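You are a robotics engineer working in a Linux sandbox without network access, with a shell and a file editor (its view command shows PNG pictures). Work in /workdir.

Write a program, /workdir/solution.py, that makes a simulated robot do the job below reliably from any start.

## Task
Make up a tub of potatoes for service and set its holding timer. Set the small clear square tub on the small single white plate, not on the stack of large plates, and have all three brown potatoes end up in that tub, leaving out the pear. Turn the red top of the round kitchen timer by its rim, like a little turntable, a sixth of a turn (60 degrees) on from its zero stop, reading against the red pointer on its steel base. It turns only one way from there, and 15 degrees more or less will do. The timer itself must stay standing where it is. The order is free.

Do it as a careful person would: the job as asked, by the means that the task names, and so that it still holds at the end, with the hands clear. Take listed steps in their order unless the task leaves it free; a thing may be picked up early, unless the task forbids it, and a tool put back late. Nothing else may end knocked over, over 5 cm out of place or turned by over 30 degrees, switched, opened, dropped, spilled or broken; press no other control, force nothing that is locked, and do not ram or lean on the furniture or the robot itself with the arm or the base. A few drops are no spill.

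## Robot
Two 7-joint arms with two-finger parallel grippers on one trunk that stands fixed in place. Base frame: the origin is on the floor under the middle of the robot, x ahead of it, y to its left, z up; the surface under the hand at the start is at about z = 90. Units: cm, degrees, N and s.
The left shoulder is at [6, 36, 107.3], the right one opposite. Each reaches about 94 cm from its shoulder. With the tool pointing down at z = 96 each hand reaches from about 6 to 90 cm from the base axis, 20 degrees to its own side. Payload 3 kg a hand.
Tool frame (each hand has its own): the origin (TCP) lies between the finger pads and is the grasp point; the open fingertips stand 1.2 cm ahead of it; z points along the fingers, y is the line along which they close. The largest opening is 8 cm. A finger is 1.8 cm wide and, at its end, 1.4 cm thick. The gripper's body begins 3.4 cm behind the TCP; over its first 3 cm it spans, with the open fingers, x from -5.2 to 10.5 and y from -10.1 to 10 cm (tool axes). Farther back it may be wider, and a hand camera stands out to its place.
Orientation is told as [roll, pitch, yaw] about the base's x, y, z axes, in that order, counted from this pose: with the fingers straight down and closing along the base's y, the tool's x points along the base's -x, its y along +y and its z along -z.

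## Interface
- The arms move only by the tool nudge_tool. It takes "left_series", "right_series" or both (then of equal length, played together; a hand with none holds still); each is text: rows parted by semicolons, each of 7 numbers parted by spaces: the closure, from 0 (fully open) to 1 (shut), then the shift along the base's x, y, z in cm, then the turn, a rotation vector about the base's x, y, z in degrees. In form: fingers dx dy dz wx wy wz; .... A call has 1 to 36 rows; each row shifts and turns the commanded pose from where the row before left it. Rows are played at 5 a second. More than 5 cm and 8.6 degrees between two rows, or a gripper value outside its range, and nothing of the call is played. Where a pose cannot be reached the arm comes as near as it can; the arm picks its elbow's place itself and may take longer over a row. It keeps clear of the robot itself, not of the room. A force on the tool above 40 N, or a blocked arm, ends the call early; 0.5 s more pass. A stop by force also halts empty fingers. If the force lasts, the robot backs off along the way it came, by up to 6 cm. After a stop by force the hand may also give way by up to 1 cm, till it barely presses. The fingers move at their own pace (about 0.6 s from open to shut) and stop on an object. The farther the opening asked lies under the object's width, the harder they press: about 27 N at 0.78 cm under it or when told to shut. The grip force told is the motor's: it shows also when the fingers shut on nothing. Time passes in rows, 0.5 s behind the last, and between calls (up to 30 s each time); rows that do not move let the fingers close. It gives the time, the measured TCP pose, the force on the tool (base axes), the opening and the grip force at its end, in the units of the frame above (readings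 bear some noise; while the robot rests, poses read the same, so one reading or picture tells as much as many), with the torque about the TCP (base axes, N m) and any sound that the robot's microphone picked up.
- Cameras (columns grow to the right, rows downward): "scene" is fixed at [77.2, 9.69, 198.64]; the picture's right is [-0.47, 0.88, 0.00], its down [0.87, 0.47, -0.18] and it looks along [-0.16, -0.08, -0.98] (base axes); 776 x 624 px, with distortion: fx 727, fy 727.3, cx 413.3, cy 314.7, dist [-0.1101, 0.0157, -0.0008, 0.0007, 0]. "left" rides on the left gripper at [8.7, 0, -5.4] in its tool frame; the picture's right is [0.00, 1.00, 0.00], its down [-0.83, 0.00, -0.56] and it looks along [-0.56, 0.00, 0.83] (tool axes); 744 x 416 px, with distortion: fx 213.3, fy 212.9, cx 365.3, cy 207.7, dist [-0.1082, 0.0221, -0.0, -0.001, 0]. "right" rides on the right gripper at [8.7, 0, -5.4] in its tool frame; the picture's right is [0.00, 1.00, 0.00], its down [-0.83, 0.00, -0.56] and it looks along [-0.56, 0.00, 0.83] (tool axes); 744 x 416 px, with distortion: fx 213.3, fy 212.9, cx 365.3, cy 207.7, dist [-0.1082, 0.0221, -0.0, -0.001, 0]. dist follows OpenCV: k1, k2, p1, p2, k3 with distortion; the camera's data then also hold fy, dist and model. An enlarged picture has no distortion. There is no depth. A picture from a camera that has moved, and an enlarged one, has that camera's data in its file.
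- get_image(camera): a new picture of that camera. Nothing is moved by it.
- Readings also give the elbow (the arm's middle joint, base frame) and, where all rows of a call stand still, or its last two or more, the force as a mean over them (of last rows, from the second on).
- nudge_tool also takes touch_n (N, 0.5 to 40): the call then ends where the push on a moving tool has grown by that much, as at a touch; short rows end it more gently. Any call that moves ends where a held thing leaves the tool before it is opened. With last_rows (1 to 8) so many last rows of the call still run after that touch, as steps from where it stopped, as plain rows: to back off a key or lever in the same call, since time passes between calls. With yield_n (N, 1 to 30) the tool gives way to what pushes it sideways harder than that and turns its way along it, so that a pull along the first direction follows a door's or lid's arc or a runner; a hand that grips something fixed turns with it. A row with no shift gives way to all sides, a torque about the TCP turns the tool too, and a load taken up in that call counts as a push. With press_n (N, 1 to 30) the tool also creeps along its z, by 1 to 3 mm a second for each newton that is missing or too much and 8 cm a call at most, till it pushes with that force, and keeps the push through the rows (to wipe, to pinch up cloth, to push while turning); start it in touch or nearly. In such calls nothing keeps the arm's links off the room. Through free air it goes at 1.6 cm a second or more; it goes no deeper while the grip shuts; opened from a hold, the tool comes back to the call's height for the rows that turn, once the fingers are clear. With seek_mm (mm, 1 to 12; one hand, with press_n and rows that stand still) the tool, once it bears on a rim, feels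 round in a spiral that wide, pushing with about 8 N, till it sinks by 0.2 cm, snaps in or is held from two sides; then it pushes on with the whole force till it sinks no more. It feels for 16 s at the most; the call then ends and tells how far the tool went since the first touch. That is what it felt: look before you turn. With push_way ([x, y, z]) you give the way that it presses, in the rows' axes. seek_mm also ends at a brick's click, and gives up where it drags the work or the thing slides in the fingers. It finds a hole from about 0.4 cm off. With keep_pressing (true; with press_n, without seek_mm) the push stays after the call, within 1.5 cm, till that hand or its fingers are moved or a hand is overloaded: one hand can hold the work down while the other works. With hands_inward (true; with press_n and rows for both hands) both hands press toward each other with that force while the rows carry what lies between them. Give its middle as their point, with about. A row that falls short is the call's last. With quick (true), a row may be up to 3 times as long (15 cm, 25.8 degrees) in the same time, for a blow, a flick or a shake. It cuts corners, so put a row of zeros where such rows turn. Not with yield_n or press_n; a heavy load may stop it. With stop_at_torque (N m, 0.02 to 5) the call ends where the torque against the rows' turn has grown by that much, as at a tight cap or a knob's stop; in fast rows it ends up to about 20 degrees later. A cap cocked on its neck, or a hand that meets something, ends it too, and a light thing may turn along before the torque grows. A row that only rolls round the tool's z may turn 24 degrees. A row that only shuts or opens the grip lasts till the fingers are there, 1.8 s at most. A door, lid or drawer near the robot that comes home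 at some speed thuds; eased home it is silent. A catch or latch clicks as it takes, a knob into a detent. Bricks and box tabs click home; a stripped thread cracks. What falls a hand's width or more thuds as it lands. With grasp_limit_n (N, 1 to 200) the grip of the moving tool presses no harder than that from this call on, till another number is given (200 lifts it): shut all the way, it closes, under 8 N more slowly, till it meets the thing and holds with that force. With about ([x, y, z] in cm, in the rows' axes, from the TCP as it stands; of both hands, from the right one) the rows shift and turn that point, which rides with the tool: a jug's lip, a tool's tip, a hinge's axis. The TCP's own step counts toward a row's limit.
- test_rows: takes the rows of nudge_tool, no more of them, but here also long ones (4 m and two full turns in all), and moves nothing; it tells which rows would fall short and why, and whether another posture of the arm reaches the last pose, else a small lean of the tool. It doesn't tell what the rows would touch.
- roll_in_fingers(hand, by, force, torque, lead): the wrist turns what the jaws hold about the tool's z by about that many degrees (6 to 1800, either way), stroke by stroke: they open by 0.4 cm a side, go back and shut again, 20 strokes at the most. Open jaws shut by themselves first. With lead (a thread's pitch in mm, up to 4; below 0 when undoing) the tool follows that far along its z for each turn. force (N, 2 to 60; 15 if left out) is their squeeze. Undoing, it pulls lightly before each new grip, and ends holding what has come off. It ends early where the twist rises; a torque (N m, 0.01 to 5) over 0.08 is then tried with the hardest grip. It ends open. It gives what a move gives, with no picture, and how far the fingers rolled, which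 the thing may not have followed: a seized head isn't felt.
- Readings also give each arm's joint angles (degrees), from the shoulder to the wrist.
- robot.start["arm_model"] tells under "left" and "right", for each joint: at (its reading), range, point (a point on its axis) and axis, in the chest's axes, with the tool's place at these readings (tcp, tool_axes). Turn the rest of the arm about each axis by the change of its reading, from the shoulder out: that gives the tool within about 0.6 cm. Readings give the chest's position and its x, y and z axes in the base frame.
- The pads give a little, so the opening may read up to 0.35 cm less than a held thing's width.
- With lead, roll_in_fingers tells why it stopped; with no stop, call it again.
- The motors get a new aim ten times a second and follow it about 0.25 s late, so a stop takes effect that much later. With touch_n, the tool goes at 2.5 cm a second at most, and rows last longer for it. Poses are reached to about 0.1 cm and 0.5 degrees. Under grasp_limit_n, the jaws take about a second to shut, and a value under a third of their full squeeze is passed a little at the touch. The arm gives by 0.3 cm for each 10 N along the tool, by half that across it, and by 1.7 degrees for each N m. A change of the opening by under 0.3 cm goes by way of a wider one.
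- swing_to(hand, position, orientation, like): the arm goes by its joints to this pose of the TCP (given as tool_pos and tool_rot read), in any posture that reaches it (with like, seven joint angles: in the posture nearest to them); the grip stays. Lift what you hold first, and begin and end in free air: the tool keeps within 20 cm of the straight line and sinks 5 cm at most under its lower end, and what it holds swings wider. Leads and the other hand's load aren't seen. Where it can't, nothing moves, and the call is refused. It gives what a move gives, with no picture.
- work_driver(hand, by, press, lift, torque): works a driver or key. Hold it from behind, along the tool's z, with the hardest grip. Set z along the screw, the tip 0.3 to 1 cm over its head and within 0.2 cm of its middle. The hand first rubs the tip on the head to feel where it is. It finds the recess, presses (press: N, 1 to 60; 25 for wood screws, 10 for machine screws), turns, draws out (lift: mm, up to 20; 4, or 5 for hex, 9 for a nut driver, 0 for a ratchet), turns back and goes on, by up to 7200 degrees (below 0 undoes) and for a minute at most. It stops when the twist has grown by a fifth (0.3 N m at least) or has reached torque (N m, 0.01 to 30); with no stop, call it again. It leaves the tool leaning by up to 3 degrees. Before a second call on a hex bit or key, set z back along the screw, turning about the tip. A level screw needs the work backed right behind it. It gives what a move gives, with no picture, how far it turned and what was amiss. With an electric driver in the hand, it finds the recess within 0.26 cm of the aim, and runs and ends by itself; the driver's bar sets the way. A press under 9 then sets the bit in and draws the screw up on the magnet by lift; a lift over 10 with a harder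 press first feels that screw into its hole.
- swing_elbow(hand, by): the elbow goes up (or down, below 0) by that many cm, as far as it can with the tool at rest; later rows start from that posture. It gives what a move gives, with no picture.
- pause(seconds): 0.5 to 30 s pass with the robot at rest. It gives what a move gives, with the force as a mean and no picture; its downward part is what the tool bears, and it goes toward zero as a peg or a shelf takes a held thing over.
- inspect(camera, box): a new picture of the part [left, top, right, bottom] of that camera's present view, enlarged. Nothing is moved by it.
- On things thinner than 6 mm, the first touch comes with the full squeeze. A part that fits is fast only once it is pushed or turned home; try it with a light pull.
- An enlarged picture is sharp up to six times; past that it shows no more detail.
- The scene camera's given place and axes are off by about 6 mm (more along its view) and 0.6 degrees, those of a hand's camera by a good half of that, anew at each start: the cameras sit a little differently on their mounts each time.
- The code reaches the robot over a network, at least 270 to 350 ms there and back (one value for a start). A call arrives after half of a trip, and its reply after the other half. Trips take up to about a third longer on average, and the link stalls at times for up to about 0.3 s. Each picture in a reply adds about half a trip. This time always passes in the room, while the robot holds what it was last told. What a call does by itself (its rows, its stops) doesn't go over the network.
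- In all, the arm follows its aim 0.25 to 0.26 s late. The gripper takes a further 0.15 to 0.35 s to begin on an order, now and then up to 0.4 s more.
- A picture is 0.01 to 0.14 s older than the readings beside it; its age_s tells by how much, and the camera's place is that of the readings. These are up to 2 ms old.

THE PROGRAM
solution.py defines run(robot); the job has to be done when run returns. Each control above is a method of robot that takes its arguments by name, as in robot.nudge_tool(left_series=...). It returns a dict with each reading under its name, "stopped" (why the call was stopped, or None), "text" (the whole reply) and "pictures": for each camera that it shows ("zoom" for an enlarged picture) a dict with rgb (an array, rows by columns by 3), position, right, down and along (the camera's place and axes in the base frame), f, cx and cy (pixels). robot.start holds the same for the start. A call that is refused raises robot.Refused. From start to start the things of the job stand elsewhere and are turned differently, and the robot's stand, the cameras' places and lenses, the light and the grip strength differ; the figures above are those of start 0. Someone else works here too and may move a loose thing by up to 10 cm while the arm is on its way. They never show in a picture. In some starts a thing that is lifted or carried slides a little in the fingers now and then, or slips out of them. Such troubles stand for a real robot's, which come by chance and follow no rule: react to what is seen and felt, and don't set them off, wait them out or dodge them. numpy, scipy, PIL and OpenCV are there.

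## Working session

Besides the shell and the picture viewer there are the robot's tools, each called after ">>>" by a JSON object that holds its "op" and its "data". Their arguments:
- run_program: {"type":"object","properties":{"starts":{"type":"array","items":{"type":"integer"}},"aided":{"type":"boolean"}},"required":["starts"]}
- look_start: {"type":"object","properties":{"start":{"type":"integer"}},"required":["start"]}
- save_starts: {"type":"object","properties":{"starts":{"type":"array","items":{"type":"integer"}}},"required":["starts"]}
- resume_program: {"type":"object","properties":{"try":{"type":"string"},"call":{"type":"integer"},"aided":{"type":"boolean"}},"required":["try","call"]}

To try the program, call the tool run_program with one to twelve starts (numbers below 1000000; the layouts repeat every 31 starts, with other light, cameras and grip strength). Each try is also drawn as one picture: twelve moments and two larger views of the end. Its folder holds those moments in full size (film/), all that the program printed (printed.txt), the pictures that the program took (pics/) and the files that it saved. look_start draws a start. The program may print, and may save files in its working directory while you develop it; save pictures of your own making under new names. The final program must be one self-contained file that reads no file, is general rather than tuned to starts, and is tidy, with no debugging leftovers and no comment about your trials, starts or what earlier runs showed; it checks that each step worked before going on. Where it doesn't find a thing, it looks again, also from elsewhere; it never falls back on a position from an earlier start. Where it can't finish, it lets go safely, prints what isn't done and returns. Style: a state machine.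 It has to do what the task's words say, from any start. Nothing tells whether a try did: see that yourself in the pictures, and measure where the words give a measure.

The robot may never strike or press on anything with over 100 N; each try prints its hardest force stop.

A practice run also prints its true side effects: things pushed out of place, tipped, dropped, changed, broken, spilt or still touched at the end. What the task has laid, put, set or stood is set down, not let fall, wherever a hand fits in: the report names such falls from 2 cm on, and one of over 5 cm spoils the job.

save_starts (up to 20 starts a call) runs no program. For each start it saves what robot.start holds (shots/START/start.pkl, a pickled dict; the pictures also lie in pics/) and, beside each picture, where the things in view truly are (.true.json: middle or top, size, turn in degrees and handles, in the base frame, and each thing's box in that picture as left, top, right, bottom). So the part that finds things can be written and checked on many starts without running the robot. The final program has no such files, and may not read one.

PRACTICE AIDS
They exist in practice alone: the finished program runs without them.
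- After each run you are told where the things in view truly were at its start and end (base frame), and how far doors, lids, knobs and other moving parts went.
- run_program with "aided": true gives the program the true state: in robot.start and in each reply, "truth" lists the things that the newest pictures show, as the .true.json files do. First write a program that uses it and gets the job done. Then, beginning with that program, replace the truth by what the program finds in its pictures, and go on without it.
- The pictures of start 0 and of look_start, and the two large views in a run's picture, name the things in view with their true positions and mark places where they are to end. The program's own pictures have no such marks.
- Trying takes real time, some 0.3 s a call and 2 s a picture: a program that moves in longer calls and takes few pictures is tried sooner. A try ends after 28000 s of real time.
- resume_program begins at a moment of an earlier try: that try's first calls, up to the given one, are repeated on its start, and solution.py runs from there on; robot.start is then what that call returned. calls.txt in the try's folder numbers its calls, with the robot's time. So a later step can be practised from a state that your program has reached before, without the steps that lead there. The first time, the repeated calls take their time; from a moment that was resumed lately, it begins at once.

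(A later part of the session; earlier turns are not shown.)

```bash
cd /workdir && cat src/f_job.py; cat dev/dbg.py dev/build.sh dev/ev.sh dev/lg.sh
```

```text
# ----------------------------------------------------------- state machine

PARK = (54.0, 40.0, COUNTER_Z + 28)
LOOKOUTS = (  # x, y, z of the left hand and of the right hand
    ((57, 22, COUNTER_Z + 30), (57, -20, COUNTER_Z + 30)),
    ((66, 8, COUNTER_Z + 27), (64, -34, COUNTER_Z + 27)),
    ((54, 38, COUNTER_Z + 27), (64, -2, COUNTER_Z + 27)),
)
TRIES = {"tub": 6, "potatoes": 18, "timer": 6}
MOST_SETBACKS = 25
MOVED = 2.5  # a thing seen farther than this from its known place has been moved


def followed(known, found):
    """What is known of a thing, unless a new sight of it shows that it has been moved."""
    return found if found and (not known or distance(found.xy, known.xy) > MOVED) else known


class Job:
    """Each state is a method that returns the next state, or None at the end."""

    def __init__(self, robot):
        self.robot = robot
        self.readings = dict(robot.start)
        self.arms = {hand: Arm(robot, hand, self.readings) for hand in SIDE}
        self.plate = self.tub = self.timer = None
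        self.potatoes, self.pears = [], []  # outside the tub
        self.footprints, self.counter = [], None
        self.tub_checked = None  # the tub as last seen from straight above, if untouched since
        self.heap, self.loaded = np.empty((0, 2)), 0
        self.pointer, self.wound, self.read_at = None, 0.0, None
        self.blocked, self.tries = [], Counter()
        self.arm = self.grasp = self.goal = self.potato = None

    def run(self):
        state, setbacks = self.begin, 0
        while state:
            try:
                state = state()
            except (Setback, self.robot.Refused) as setback:
                print(f"Setback: {setback}")
                setbacks += 1
                if setbacks >= MOST_SETBACKS:
                    self.tries.update(TRIES)
                state = self.recover if setbacks < MOST_SETBACKS + 5 else None
        undone = self.undone()
        print("Not done: " + "; ".join(undone.values()) if undone else "All done.")

    # What is known

    def things(self, but=None):
        known = [self.plate, self.tub, self.timer, *self.potatoes, *self.pears]
        return [thing for thing in known if thing and thing is not but]

    def on_counter(self, xy, margin):
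        """Whether a spot lies well among the places where things have stood."""
        ring = xy + margin * heading(np.arange(0, 360, 90)).T
        return (self.counter.find_simplex(ring) >= 0).all()

    def tub_off_centre(self):
        return distance(self.tub.xy, self.plate.xy) if self.tub and self.plate else np.inf

    def timer_now(self):
        elapsed = 0.0 if self.read_at is None else self.readings["time"] - self.read_at
        return max(0.0, self.wound - TIMER_RATE * elapsed)

    def undone(self):
        missing = {}
        if self.tub_off_centre() > (3.0 if self.loaded else 1.2 + 0.3 * self.tries["tub"]):
            missing["tub"] = "the tub is not on the small plate"
        if self.potatoes or self.loaded < POTATOES:
            missing["potatoes"] = "not all potatoes are in the tub"
        if self.read_at is None or abs(self.timer_now() - TIMER_GOAL) > TIMER_SLACK:
            missing["timer"] = "the timer is not set"
        return missing

    def note_rounded(self, views, within=np.inf):
        """Bring the potatoes, the timer and the pear up to date, that far round the cameras."""
        def merged(kind, known):
            found = [(thing.quality - distance(view.position, at_height(thing.xy, COUNTER_Z)) / 200, thing)
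                     for view in views for thing in find_rounded(view, kind, self.tub)
                     if thing.quality > 0.45 and distance(view.position[:2], thing.xy) < within]
            kept = []
            for _, thing in sorted(found, key=lambda entry: -entry[0]):
                if all(distance(thing.xy, other.xy) > 4.5 for other in kept):
                    better = [old for old in known
                              if distance(old.xy, thing.xy) < MOVED and old.quality > thing.quality + 0.2]
                    kept.append(better[0] if better else thing)
            unseen = [old for old in known if not any(
                distance(view.position[:2], old.xy) < within - 2 and view.shows(old.xy, 3, old.top - 2)
                for view in views)]
            return kept + [old for old in unseen if all(distance(old.xy, new.xy) > 4.5 for new in kept)]

        self.potatoes = merged("potato", self.potatoes)
        self.pears = merged("pear", self.pears) or self.pears
        self.timer = next(iter(merged("timer", [self.timer] if self.timer else [])), None)

    def note_plate_and_tub(self, views):
        """Follow each in the view that is nearest to it, or search all views for it."""
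        def sight(known, find):
            if known:
                view = min(views, key=lambda view: distance(view.position[:2], known.xy))
                return followed(known, find(view, known.xy))
            found = [(thing.quality - distance(view.position[:2], thing.xy) / 150, thing)
                     for view in views for thing in [find(view, None)] if thing]
            return max(found, key=lambda entry: entry[0])[1] if found else None

        self.plate = sight(self.plate, find_plate)
        self.tub = sight(self.tub, lambda view, near: find_tub(view, self.plate, near))

    def take_arm(self, hand):
        """Make that arm the working one, with the other out of its way."""
        self.arm = self.arms[hand]
        for other in self.arms.values():
            if other is not self.arm:
                other.travel(pose_at((PARK[0], PARK[1] * SIDE[other.hand]), PARK[2], 0))
        return self.arm

    def nearest_hand(self, thing):
        return "left" if thing.xy[1] > 0 else "right"

    # Looking and deciding

    def begin(self):
        for arm in self.arms.values():
            if not (arm.calibrate(self.robot.start["pictures"].get(arm.hand)) or arm.calibrate()):
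                print(f"The {arm.hand} camera is used as given.")
        return self.survey

    def survey(self):
        """Look over the counter with both hands, from further places while something is missing."""
        views = []
        for stations in LOOKOUTS:
            goals = {hand: pose_at(spot, spot[2], 0) for hand, spot in zip(SIDE, stations)}
            for arm in sorted(self.arms.values(),
                              key=lambda arm: SIDE[arm.hand] * (arm.aim[1] - goals[arm.hand][1])):
                arm.travel(goals[arm.hand])
                arm.untwist()
            views += [arm.look() for arm in self.arms.values()]
            self.note_plate_and_tub(views[-2:])
            if stations is LOOKOUTS[-1]:
                views.append(View(self.robot.get_image(camera="scene")["pictures"]["scene"]))
            self.potatoes = []
            self.note_rounded(views)
            if self.plate and self.tub and self.timer and len(self.potatoes) + self.loaded >= POTATOES:
                break
        self.footprints += [thing.xy + 0.7 * turned(outline(SOLIDS[thing.kind][0][0], 2.0)[0], thing.yaw)
                            for thing in self.things()]
        self.counter = Delaunay(np.vstack(self.footprints)) if self.footprints else None
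        return self.decide

    def decide(self):
        if self.tub and self.tub is not self.tub_checked and self.tries["checks"] < 30:
            return self.check_tub
        undone = self.undone()
        for task, possible, state in (
                ("tub", self.tub and self.plate, self.grasp_tub),
                ("potatoes", self.tub and self.potatoes, self.grasp_potato),
                ("timer", self.timer, self.read_scale)):
            if task in undone and possible and self.tries[task] < TRIES[task]:
                self.tries[task] += 1
                return state
        return None

    def recover(self):
        """Put back what is held, let go and come up."""
        for arm in self.arms.values():
            if arm.holding:
                arm.settle()
            if arm.holding in ("tub", "potato"):
                self.put_back(arm)
            if arm.closure == 1.0:
                arm.open_to(5.5 if arm.holding == "tub" else FULL_OPENING)
            arm.rise()
            if arm.closure:
                arm.open_to(FULL_OPENING)
        return self.survey

    def put_back(self, arm):
        """Set a held thing down where it was taken, or after another setback where it is."""
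        grasp, self.grasp = self.grasp, None
        if grasp is not None:
            arm.move(with_z(grasp, max(arm.aim[2], grasp[2] + 1)), stride=1.5)
        lowest = COUNTER_Z + (POTATO[2] if arm.holding == "potato" else TUB_HEIGHT - 3)
        arm.feel(with_z(arm.aim, lowest), force=2.5)

    def descend(self, grasp):
        """Lower the open hand to a grasp; a touch on the way rules that grasp out."""
        if self.arm.feel(backed(grasp, 5.5), grasp) > 0.5:
            self.blocked.append((self.arm.hand, grasp))
            self.arm.move(backed(self.arm.aim, 4), stride=1.5)
            raise Setback("the hand met something on its way down")

    # The tub

    def view_tub(self):
        """Look into the tub from straight above and count what it holds."""
        for _ in range(3):
            expected = self.tub.xy
            self.arm.travel(overhead(self.arm.hand, self.tub))
            view = self.arm.look()
            if self.plate and view.shows(self.plate.xy, PLATE_RADIUS, self.plate.top):
                self.plate = followed(self.plate, find_plate(view, self.plate.xy))
            self.tub = self.tub_checked = find_tub(view, self.plate, expected)
            if not self.tub:
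                raise Setback("the tub is no longer where it was")
            if distance(self.tub.xy, expected) < MOVED:
                break
        heap = find_heap(view, self.tub)
        if len(heap) < 15:
            self.loaded = 0
        elif len(heap) > len(self.heap) + 8:
            self.loaded += 1
        self.heap = heap

    def check_tub(self):
        self.tries["checks"] += 1
        if self.tub_off_centre() > PLATE_RADIUS and not self.loaded and self.tries["checks"] == 1:
            self.tub_checked = self.tub
            return self.decide
        if self.arm is None or not reaches(self.arm.hand, pose_at(self.tub.xy + (4, 0), TRAVEL_Z, 0)):
            self.arm = self.arms[self.nearest_hand(self.tub)]
        self.take_arm(self.arm.hand)
        self.view_tub()
        return self.survey

    def grasp_tub(self):
        def plan():
            best = plan_tub_grasp(self.tub, self.plate.xy, self.things(but=self.tub), self.blocked)
            if not best:
                raise Setback("no hand can take the tub")
            return best[1:]

        self.take_arm(plan()[0])
        self.view_tub()
        if "tub" not in self.undone():
            return self.survey
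        hand, self.grasp, self.goal = plan()
        if hand != self.arm.hand:
            return self.survey
        self.arm.open_to(5.5)
        self.arm.travel(backed(self.grasp, 9))
        self.tub_checked = None
        self.descend(self.grasp)
        if not 0.15 < self.arm.shut() < 2.0:
            raise Setback("the fingers missed the tub's wall")
        self.arm.holding = "tub"
        return self.place_tub

    def place_tub(self):
        arm, tub, grasp = self.arm, self.tub, self.grasp
        path = plan_carry(arm.hand, grasp, self.goal, lambda pose: tub_points(pose, grasp, tub),
                          self.things(but=tub), self.on_counter)
        arm.move(*path, stride=1.5)
        plate = followed(self.plate, find_plate(arm.look(), self.plate.xy))
        goal = self.goal + np.r_[plate.xy - self.plate.xy, 0, 0, 0, 0]
        self.plate = plate
        arm.move(with_z(goal, arm.aim[2]), stride=1.5)
        arm.feel(with_z(goal, goal[2] - 1.5), force=3.0)
        self.tub = Thing("tub", plate.xy, tub.yaw + goal[5] - grasp[5], COUNTER_Z + TUB_SEAT + TUB_HEIGHT)
        arm.open_to(5.0)
        arm.move(backed(arm.aim, 5), stride=1.5)
        arm.rise()
        arm.open_to(FULL_OPENING)
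        return self.check_tub

    # The potatoes

    def plan_potato(self, potato, present=None):
        """Cost, hand, pose and whether that hand can put it straight into the tub."""
        others = self.things(but=potato)
        plan = plan_potato_grasp([self.nearest_hand(self.tub)], potato, others, self.blocked, True, present)
        if plan and plan[0] < (4 if present is None else 7):
            return (*plan, True)
        plan = plan_potato_grasp(SIDE, potato, others, self.blocked, False, present)
        return plan and (plan[0] + 10, *plan[1:], False)

    def grasp_potato(self):
        plans = [(plan[0] + distance(potato.xy, self.tub.xy) / 8, potato, plan)
                 for potato in self.potatoes for plan in [self.plan_potato(potato)] if plan]
        if not plans:
            raise Setback("no hand can take a potato")
        _, potato, (_, hand, grasp, direct) = min(plans, key=lambda entry: entry[0])
        for looks_left in (3, 2, 1, 0):
            arm = self.take_arm(hand)
            change = np.abs(backed(grasp, 9) - arm.aim)
            if looks_left < 3 and change[:2].max() < 3.5 and change[5] < 25:
                break
            arm.travel(backed(grasp, 9))
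            if not looks_left:
                break
            expected = potato.xy
            self.note_rounded([arm.look()], within=26)
            potato = min(self.potatoes, key=lambda thing: distance(thing.xy, expected), default=None)
            plan = potato and distance(potato.xy, expected) < 13 and self.plan_potato(potato, grasp[5])
            if not plan:
                raise Setback("the potato is no longer where it was")
            _, hand, grasp, direct = plan
        self.descend(grasp)
        if not 4.5 < arm.shut() < 7.6:
            raise Setback("the fingers missed the potato")
        arm.holding, self.potato, self.grasp = "potato", potato, grasp
        return self.load_potato if direct else self.relay_potato

    def relay_potato(self):
        """Lay the potato down where the hand that reaches the tub can take it."""
        arm, potato, grasp = self.arm, self.potato, self.grasp
        others = self.things(but=potato)
        plan = plan_relay(arm.hand, grasp, potato, self.nearest_hand(self.tub), others, self.on_counter)
        if not plan:
            raise Setback("there is no room to pass the potato on")
        place = plan[1]
        path = plan_carry(arm.hand, grasp, place, lambda pose: potato_points(pose, grasp, potato),
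                          others, self.on_counter)
        arm.move(*path, stride=2.0)
        arm.feel(with_z(place, place[2] - 0.3), force=2.5)
        arm.open_to(FULL_OPENING)
        arm.move(backed(arm.aim, 6), stride=2.0)
        return self.survey

    def load_potato(self):
        arm, tub = self.arm, self.tub
        drops = plan_drops(tub, self.heap, self.grasp[5])
        above = pose_at(tub.xy, tub.top + 6.5, drops[0][1])
        self.tub_checked = None
        arm.move(drawn_in(arm.hand, with_z(self.grasp, above[2])), above, stride=2.5)
        seen = find_tub(arm.look(), self.plate, tub.xy)
        if not seen:
            arm.move(pose_at(tub.xy + (3, 0), tub.top + 14, 0), stride=2.5)
            seen = find_tub(arm.look(), self.plate, tub.xy)
            arm.move(above, stride=2.5)
        if not seen or distance(seen.xy, tub.xy) > MOVED:
            self.tub = seen
            raise Setback("the tub is no longer where it was")
        touches = []
        for xy, yaw in drops[:3]:
            touches.append((self.lower_into_tub(xy, yaw), xy, yaw))
            if touches[-1][0] < tub.top + 0.2:
                break
        else:
            depth, xy, yaw = min(touches, key=lambda touch: touch[0])
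            if depth > tub.top + 2.5:
                raise Setback("the potato does not go into the tub")
            self.lower_into_tub(xy, yaw)
        arm.open_to(arm.opening + 0.7)
        arm.rise()
        arm.open_to(FULL_OPENING)
        return self.check_tub

    def lower_into_tub(self, xy, yaw):
        """Let the held potato down until something touches; gives the height reached."""
        arm, top = self.arm, self.tub.top
        entry = pose_at((xy + self.tub.xy) / 2, top + 5, yaw)
        arm.move(with_z(arm.aim, max(arm.aim[2], entry[2])), entry)
        arm.feel(pose_at(xy, top, yaw), pose_at(xy, top - BODY_BACK + 0.25, yaw), force=2.5)
        return arm.aim[2]

    # The timer

    def view_timer(self, pose):
        """Look at the timer from that pose and make sure of its place."""
        self.arm.travel(pose)
        view, expected = self.arm.look(), self.timer.xy
        self.note_rounded([view], within=26)
        if not self.timer or distance(self.timer.xy, expected) > 1.5:
            self.pointer = None
            raise Setback("the timer is no longer where it was")
        return view

    def read_scale(self):
        """Look round the timer for the pointer and read the scale against it."""
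        arm = self.take_arm(self.nearest_hand(self.timer))
        outward = bearing(self.timer.xy - shoulder(arm.hand)[:2])
        yaws = list(outward + SIDE[arm.hand] * np.linspace(LAST_JOINT[1] - 5, LAST_JOINT[0] + 5, 6))
        if self.pointer is not None:
            facing = self.pointer + np.array([180, -180])
            yaws = [*facing, *sorted(yaws, key=lambda yaw: abs(wrap(yaw - facing[0])))]
        for yaw in yaws:
            pose = pose_at(self.timer.xy - 3 * heading(yaw), COUNTER_Z + 13.5, yaw)
            if not reaches(arm.hand, pose):
                continue
            view = self.view_timer(pose)
            ring = self.timer.xy + outline((TIMER_RADIUS + 0.7,) * 3, 1.0)[0]
            close = arm.look_closely(view, np.vstack([at_height(ring, COUNTER_Z + z) for z in (0, 7)]))
            seen = read_timer(close, self.timer.xy)
            reading = seen and scale_reading(*seen, self.wound)
            if reading is not None:
                self.pointer, self.wound, self.read_at = seen[0], reading, self.readings["time"]
                print(f"The timer reads {reading:.1f} degrees.")
                is_set = abs(reading - TIMER_GOAL - TIMER_LEAD) < TIMER_SLACK - TIMER_LEAD
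                return self.survey if is_set else self.turn_timer
        raise Setback("the timer's pointer was not seen")

    def turn_timer(self):
        """Turn the top by its rim, pressing lightly so that the base stays as it stands."""
        self.tries["timer"] += 1
        if self.tries["timer"] > TRIES["timer"]:
            return self.survey
        arm, turn = self.arm, self.timer_now() - TIMER_GOAL - TIMER_LEAD - 2
        others = self.things(but=self.timer)
        options = [(abs(yaw - arm.aim[5] + turn / 2) / 100 + yaw_cost(yaw),
                    pose_at(self.timer.xy, COUNTER_Z + 5.3, yaw)) for yaw in range(-200, 200, 10)]

        def extra(grasp):
            poses = [grasp + (0, 0, 0, 0, 0, share * turn) for share in np.linspace(0, 1, 6)]
            if was_blocked(arm.hand, grasp, self.blocked) or not reaches(arm.hand, *poses):
                return np.inf
            return crowding(min(hand_clearance(pose, others) for pose in poses))

        plan = cheapest(options, extra)
        if not plan:
            raise Setback("there is no room to turn the timer")
        grasp = plan[1]
        self.view_timer(backed(grasp, 8))
        grasp[:2] = self.timer.xy
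        self.descend(grasp)
        if abs(arm.shut(force=20) - 2 * TIMER_RADIUS) > 0.6:
            raise Setback("the fingers missed the timer's top")
        arm.holding = "timer"
        self.wound, self.read_at = self.timer_now() - turn, None
        arm.move(grasp + (0, 0, 0, 0, 0, turn), stride=1.6, dwell=6, press_n=6)
        arm.open_to(FULL_OPENING)
        arm.move(backed(arm.aim, 8), stride=2.0)
        return self.read_scale


def run(robot):
    Job(robot).run()


# ---- development logging
import pickle as _pk, time as _tm
class _Spy:
    def __init__(s, r): s._r=r; s.start=r.start; s.Refused=r.Refused; s.n=0; s.truth=None
    def __getattr__(s, name):
        f=getattr(s._r,name)
        def g(**kw):
            rep=f(**kw); s.n+=1
            if name in('nudge_tool','swing_to'):
                h=kw.get('hand') or ('left' if 'left_series' in kw else 'right')
                j=rep[h+'_joint angles']
                print(f"   [{s.n}] t{rep['time']} {h[0]} {rep[h+'_tool_pos']} {rep[h+'_tool_rot']} F{rep[h+'_force']} T{rep[h+'_wrist_torque']} w{rep[h+'_gripper_width']} q{j[0]:.0f},{j[1]:.0f},{j[2]:.0f}", 'SWING' if name=='swing_to' else {k:v for k,v in kw.items() if 'series' not in k} or '', (rep['stopped'] or '')[:250], rep.get('sound',''))
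                extra=[l for l in rep['text'].split('\n') if not l.startswith(('time','left_','right_','chest','left joints','right joints','stopped in'))]
                if extra: print('      TEXT',extra)
            if name in('get_image','inspect'):
                s.truth=rep.get('truth')
                _pk.dump({k:v for k,v in rep.items()},open(f'img{s.n:03d}.pkl','wb'))
                if name=='get_image': print(f"   [{s.n}] image {kw['camera']}", ' '.join(f"{t['name'].split()[-1]}{t['centre']}y{t.get('yaw',t.get('now'))}t{t.get('tilt','')}".replace(' ','') for t in (s.truth or []) if t['name'] in('clear tub','side plate','potato','dial','kitchen timer','pear')))
            return rep
        return g
def run(robot):
    job=Job(_Spy(robot))
    for name in [n for n in dir(Job) if n in 'begin survey decide recover search grasp_tub place_tub check_tub grasp_potato relay_potato load_potato nudge_potato read_scale turn_timer finish'.split()]:
        def wrapm(f,name=name):
            def g():
                t=_tm.process_time(); print('STATE',name,'| loaded',job.loaded,'heap',len(job.heap),'|',' '.join(f"{k.kind}({k.xy[0]:.1f},{k.xy[1]:.1f},{k.yaw:.0f},q{k.quality:.2f})" for k in job.things() if name!='survey' or k.kind in('tub','plate')))
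                try: return f()
                finally:
                    print('   cpu %.1f'%(_tm.process_time()-t))
                    if name=='begin': _pk.dump({h:a.mount_error for h,a in job.arms.items()},open('mount.pkl','wb'))
            return g
        setattr(job,name,wrapm(getattr(job,name)))
    job.run()
cd /workdir; cat src/*.py > solution.py; [ "$1" = dbg ] && cat dev/dbg.py >> solution.py; python3 -m py_compile solution.py && wc -l solution.py
# events of a run
for d in "$@"; do echo "== $d"; grep -E "^Setback|TEXT|^The |^Not done|^All done|Traceback|Error" runs/$d/printed.txt | cut -c1-260 | uniq -c; done
# compact log of a run: dev/lg.sh run from to (call numbers)
python3 - "$@" <<'P'
import sys,re
d=sys.argv[1]; a=int(sys.argv[2]) if len(sys.argv)>2 else 0; b=int(sys.argv[3]) if len(sys.argv)>3 else 10**9
n=0; last=None
for l in open(f'/workdir/runs/{d}/printed.txt'):
    m=re.match(r'\s+\[(\d+)\]',l)
    if m: n=int(m.group(1))
    if not a<=n<=b or 'cpu' in l or 'STATE decide' in l: continue
    l=l.strip().replace(', ',',')
    if ' image ' in l:
        items=l.split()[3:]
        new=[i for i in items if not last or i not in last]; last=items
        l=' '.join(l.split()[:3]+new)
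    l=re.sub(r'stopped in row (\d+).*as much as was asked.*',r'TOUCH r\1',l)
    l=re.sub(r' T\[[^\]]*\]','',l) if '-T' not in sys.argv else l
    print(l[:250])
P
```

```bash
cd /workdir && ls runs && bash dev/ev.sh 009_start1022 009_start2001 && grep -h "STATE" runs/009_start1022/printed.txt | grep -v decide | cut -c1-200 && grep -c SWING runs/009_start*/printed.txt
```

```text
003_start0
004_start0
005_start0
006_start0
007_start1
007_start2
007_start22
007_start3
007_start5
007_start6
008_start22
009_start1022
009_start2001
== 009_start1022
      1 The timer reads 0.1 degrees.
      1 The timer reads 60.0 degrees.
      1 All done.
== 009_start2001
      1 The timer reads 0.4 degrees.
      1 The timer reads 62.5 degrees.
      1 All done.
STATE begin | loaded 0 heap 0 | 
STATE survey | loaded 0 heap 0 | 
STATE check_tub | loaded 0 heap 0 | plate(68.8,-26.1,0,q0.82) tub(68.2,-5.5,-86,q0.87) timer(56.8,16.6,128,q0.97) potato(65.5,25.1,169,q0.98) potato(74.9,15.6,168,q0.92) potato(76.5,27.0,-172,q0.90) p
STATE grasp_tub | loaded 0 heap 0 | plate(68.8,-26.1,0,q0.82) tub(68.2,-5.5,-86,q0.87) timer(56.8,16.6,128,q0.97) potato(65.5,25.1,169,q0.98) potato(74.9,15.6,168,q0.92) potato(76.5,27.0,-172,q0.90) p
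STATE place_tub | loaded 0 heap 0 | plate(68.8,-26.1,0,q0.82) tub(68.5,-5.4,-86,q0.77) timer(56.8,16.6,128,q0.97) potato(65.5,25.1,169,q0.98) potato(74.9,15.6,168,q0.92) potato(76.5,27.0,-172,q0.90) p
STATE check_tub | loaded 0 heap 0 | plate(68.8,-26.1,0,q0.82) tub(68.8,-26.1,-90,q1.00) timer(56.8,16.6,128,q0.97) potato(65.5,25.1,169,q0.98) potato(74.9,15.6,168,q0.92) potato(76.5,27.0,-172,q0.90) 
STATE survey | loaded 0 heap 0 | plate(68.8,-26.1,0,q0.82) tub(68.8,-25.9,-90,q0.76)
STATE grasp_potato | loaded 0 heap 0 | plate(68.8,-26.1,0,q0.82) tub(68.8,-25.9,-90,q0.76) timer(56.8,16.6,128,q0.96) potato(65.5,25.1,169,q0.98) potato(74.9,15.6,168,q0.92) potato(76.5,27.0,-173,q0.9
STATE relay_potato | loaded 0 heap 0 | plate(68.8,-26.1,0,q0.82) tub(68.8,-25.9,-90,q0.76) timer(56.8,16.6,128,q0.96) potato(75.2,15.6,168,q0.93) potato(76.9,27.0,-168,q0.91) potato(65.5,25.1,169,q0.9
STATE survey | loaded 0 heap 0 | plate(68.8,-26.1,0,q0.82) tub(68.8,-25.9,-90,q0.76)
STATE grasp_potato | loaded 0 heap 0 | plate(68.8,-26.1,0,q0.82) tub(68.8,-25.9,-90,q0.76) timer(56.8,16.6,-163,q0.97) potato(65.5,25.1,170,q0.97) potato(65.9,10.1,180,q0.98) potato(76.5,27.0,-172,q0.
STATE load_potato | loaded 0 heap 0 | plate(68.8,-26.1,0,q0.82) tub(68.8,-25.9,-90,q0.76) timer(56.8,16.6,-163,q0.97) potato(66.0,9.9,180,q0.93) potato(76.5,27.0,-172,q0.90) pear(64.6,36.7,-139,q0.71)
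STATE check_tub | loaded 0 heap 0 | plate(68.8,-26.1,0,q0.82) tub(68.8,-25.9,-90,q0.76) timer(56.8,16.6,-163,q0.97) potato(66.0,9.9,180,q0.93) potato(76.5,27.0,-172,q0.90) pear(64.6,36.7,-139,q0.71)
STATE survey | loaded 1 heap 52 | plate(68.8,-26.1,0,q0.82) tub(68.6,-26.1,-88,q0.75)
STATE grasp_potato | loaded 1 heap 52 | plate(68.8,-26.1,0,q0.82) tub(68.6,-26.1,-88,q0.75) timer(56.8,16.6,140,q0.96) potato(65.5,25.1,170,q0.97) potato(76.5,27.0,-173,q0.91) pear(64.6,36.7,-140,q0.7
STATE relay_potato | loaded 1 heap 52 | plate(68.8,-26.1,0,q0.82) tub(68.6,-26.1,-88,q0.75) timer(56.8,16.6,140,q0.96) potato(76.8,27.1,-174,q0.95) potato(65.5,25.1,170,q0.97) pear(64.6,36.7,-140,q0.7
STATE survey | loaded 1 heap 52 | plate(68.8,-26.1,0,q0.82) tub(68.6,-26.1,-88,q0.75)
STATE grasp_potato | loaded 1 heap 52 | plate(68.8,-26.1,0,q0.82) tub(68.6,-26.1,-88,q0.75) timer(56.8,16.6,144,q0.96) potato(65.4,25.1,169,q0.97) potato(65.8,10.2,178,q0.96) pear(64.6,36.7,-139,q0.70
STATE load_potato | loaded 1 heap 52 | plate(68.8,-26.1,0,q0.82) tub(68.6,-26.1,-88,q0.75) timer(56.8,16.6,144,q0.96) potato(66.1,10.1,-179,q0.95) potato(65.4,25.1,169,q0.97) pear(64.6,36.7,-139,q0.70
STATE check_tub | loaded 1 heap 52 | plate(68.8,-26.1,0,q0.82) tub(68.6,-26.1,-88,q0.75) timer(56.8,16.6,144,q0.96) potato(66.1,10.1,-179,q0.95) potato(65.4,25.1,169,q0.97) pear(64.6,36.7,-139,q0.70)
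STATE survey | loaded 2 heap 102 | plate(68.8,-26.1,0,q0.82) tub(68.9,-26.0,-87,q0.74)
STATE grasp_potato | loaded 2 heap 102 | plate(68.8,-26.1,0,q0.82) tub(68.9,-26.0,-87,q0.74) timer(56.8,16.6,147,q0.96) potato(65.4,25.1,168,q0.97) pear(64.6,36.8,-140,q0.69)
STATE relay_potato | loaded 2 heap 102 | plate(68.8,-26.1,0,q0.82) tub(68.9,-26.0,-87,q0.74) timer(57.0,16.6,84,q0.97) potato(65.6,25.2,173,q0.99) pear(64.6,36.8,-140,q0.69)
STATE survey | loaded 2 heap 102 | plate(68.8,-26.1,0,q0.82) tub(68.9,-26.0,-87,q0.74)
STATE grasp_potato | loaded 2 heap 102 | plate(68.8,-26.1,0,q0.82) tub(68.9,-26.0,-87,q0.74) timer(56.8,16.6,152,q0.96) potato(65.1,9.6,-150,q0.95) pear(64.5,36.8,-140,q0.71)
STATE load_potato | loaded 2 heap 102 | plate(68.8,-26.1,0,q0.82) tub(68.9,-26.0,-87,q0.74) timer(56.9,16.3,113,q0.98) potato(65.3,9.4,-163,q0.98) pear(64.5,36.8,-140,q0.71)
STATE check_tub | loaded 2 heap 102 | plate(68.8,-26.1,0,q0.82) tub(68.9,-26.0,-87,q0.74) timer(56.9,16.3,113,q0.98) potato(65.3,9.4,-163,q0.98) pear(64.5,36.8,-140,q0.71)
STATE survey | loaded 3 heap 116 | plate(68.8,-26.1,0,q0.82) tub(68.8,-26.1,-87,q0.76)
STATE read_scale | loaded 3 heap 116 | plate(68.8,-26.1,0,q0.82) tub(68.8,-26.1,-87,q0.76) timer(56.8,16.6,144,q0.96) pear(64.5,36.7,-141,q0.70)
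STATE turn_timer | loaded 3 heap 116 | plate(68.8,-26.1,0,q0.82) tub(68.8,-26.1,-87,q0.76) timer(56.9,16.2,65,q0.98) pear(64.5,36.7,-141,q0.70)
STATE read_scale | loaded 3 heap 116 | plate(68.8,-26.1,0,q0.82) tub(68.8,-26.1,-87,q0.76) timer(56.9,16.3,164,q0.99) pear(64.5,36.7,-141,q0.70)
STATE survey | loaded 3 heap 116 | plate(68.8,-26.1,0,q0.82) tub(68.8,-26.1,-87,q0.76)
runs/009_start1022/printed.txt:0
runs/009_start2001/printed.txt:0
```

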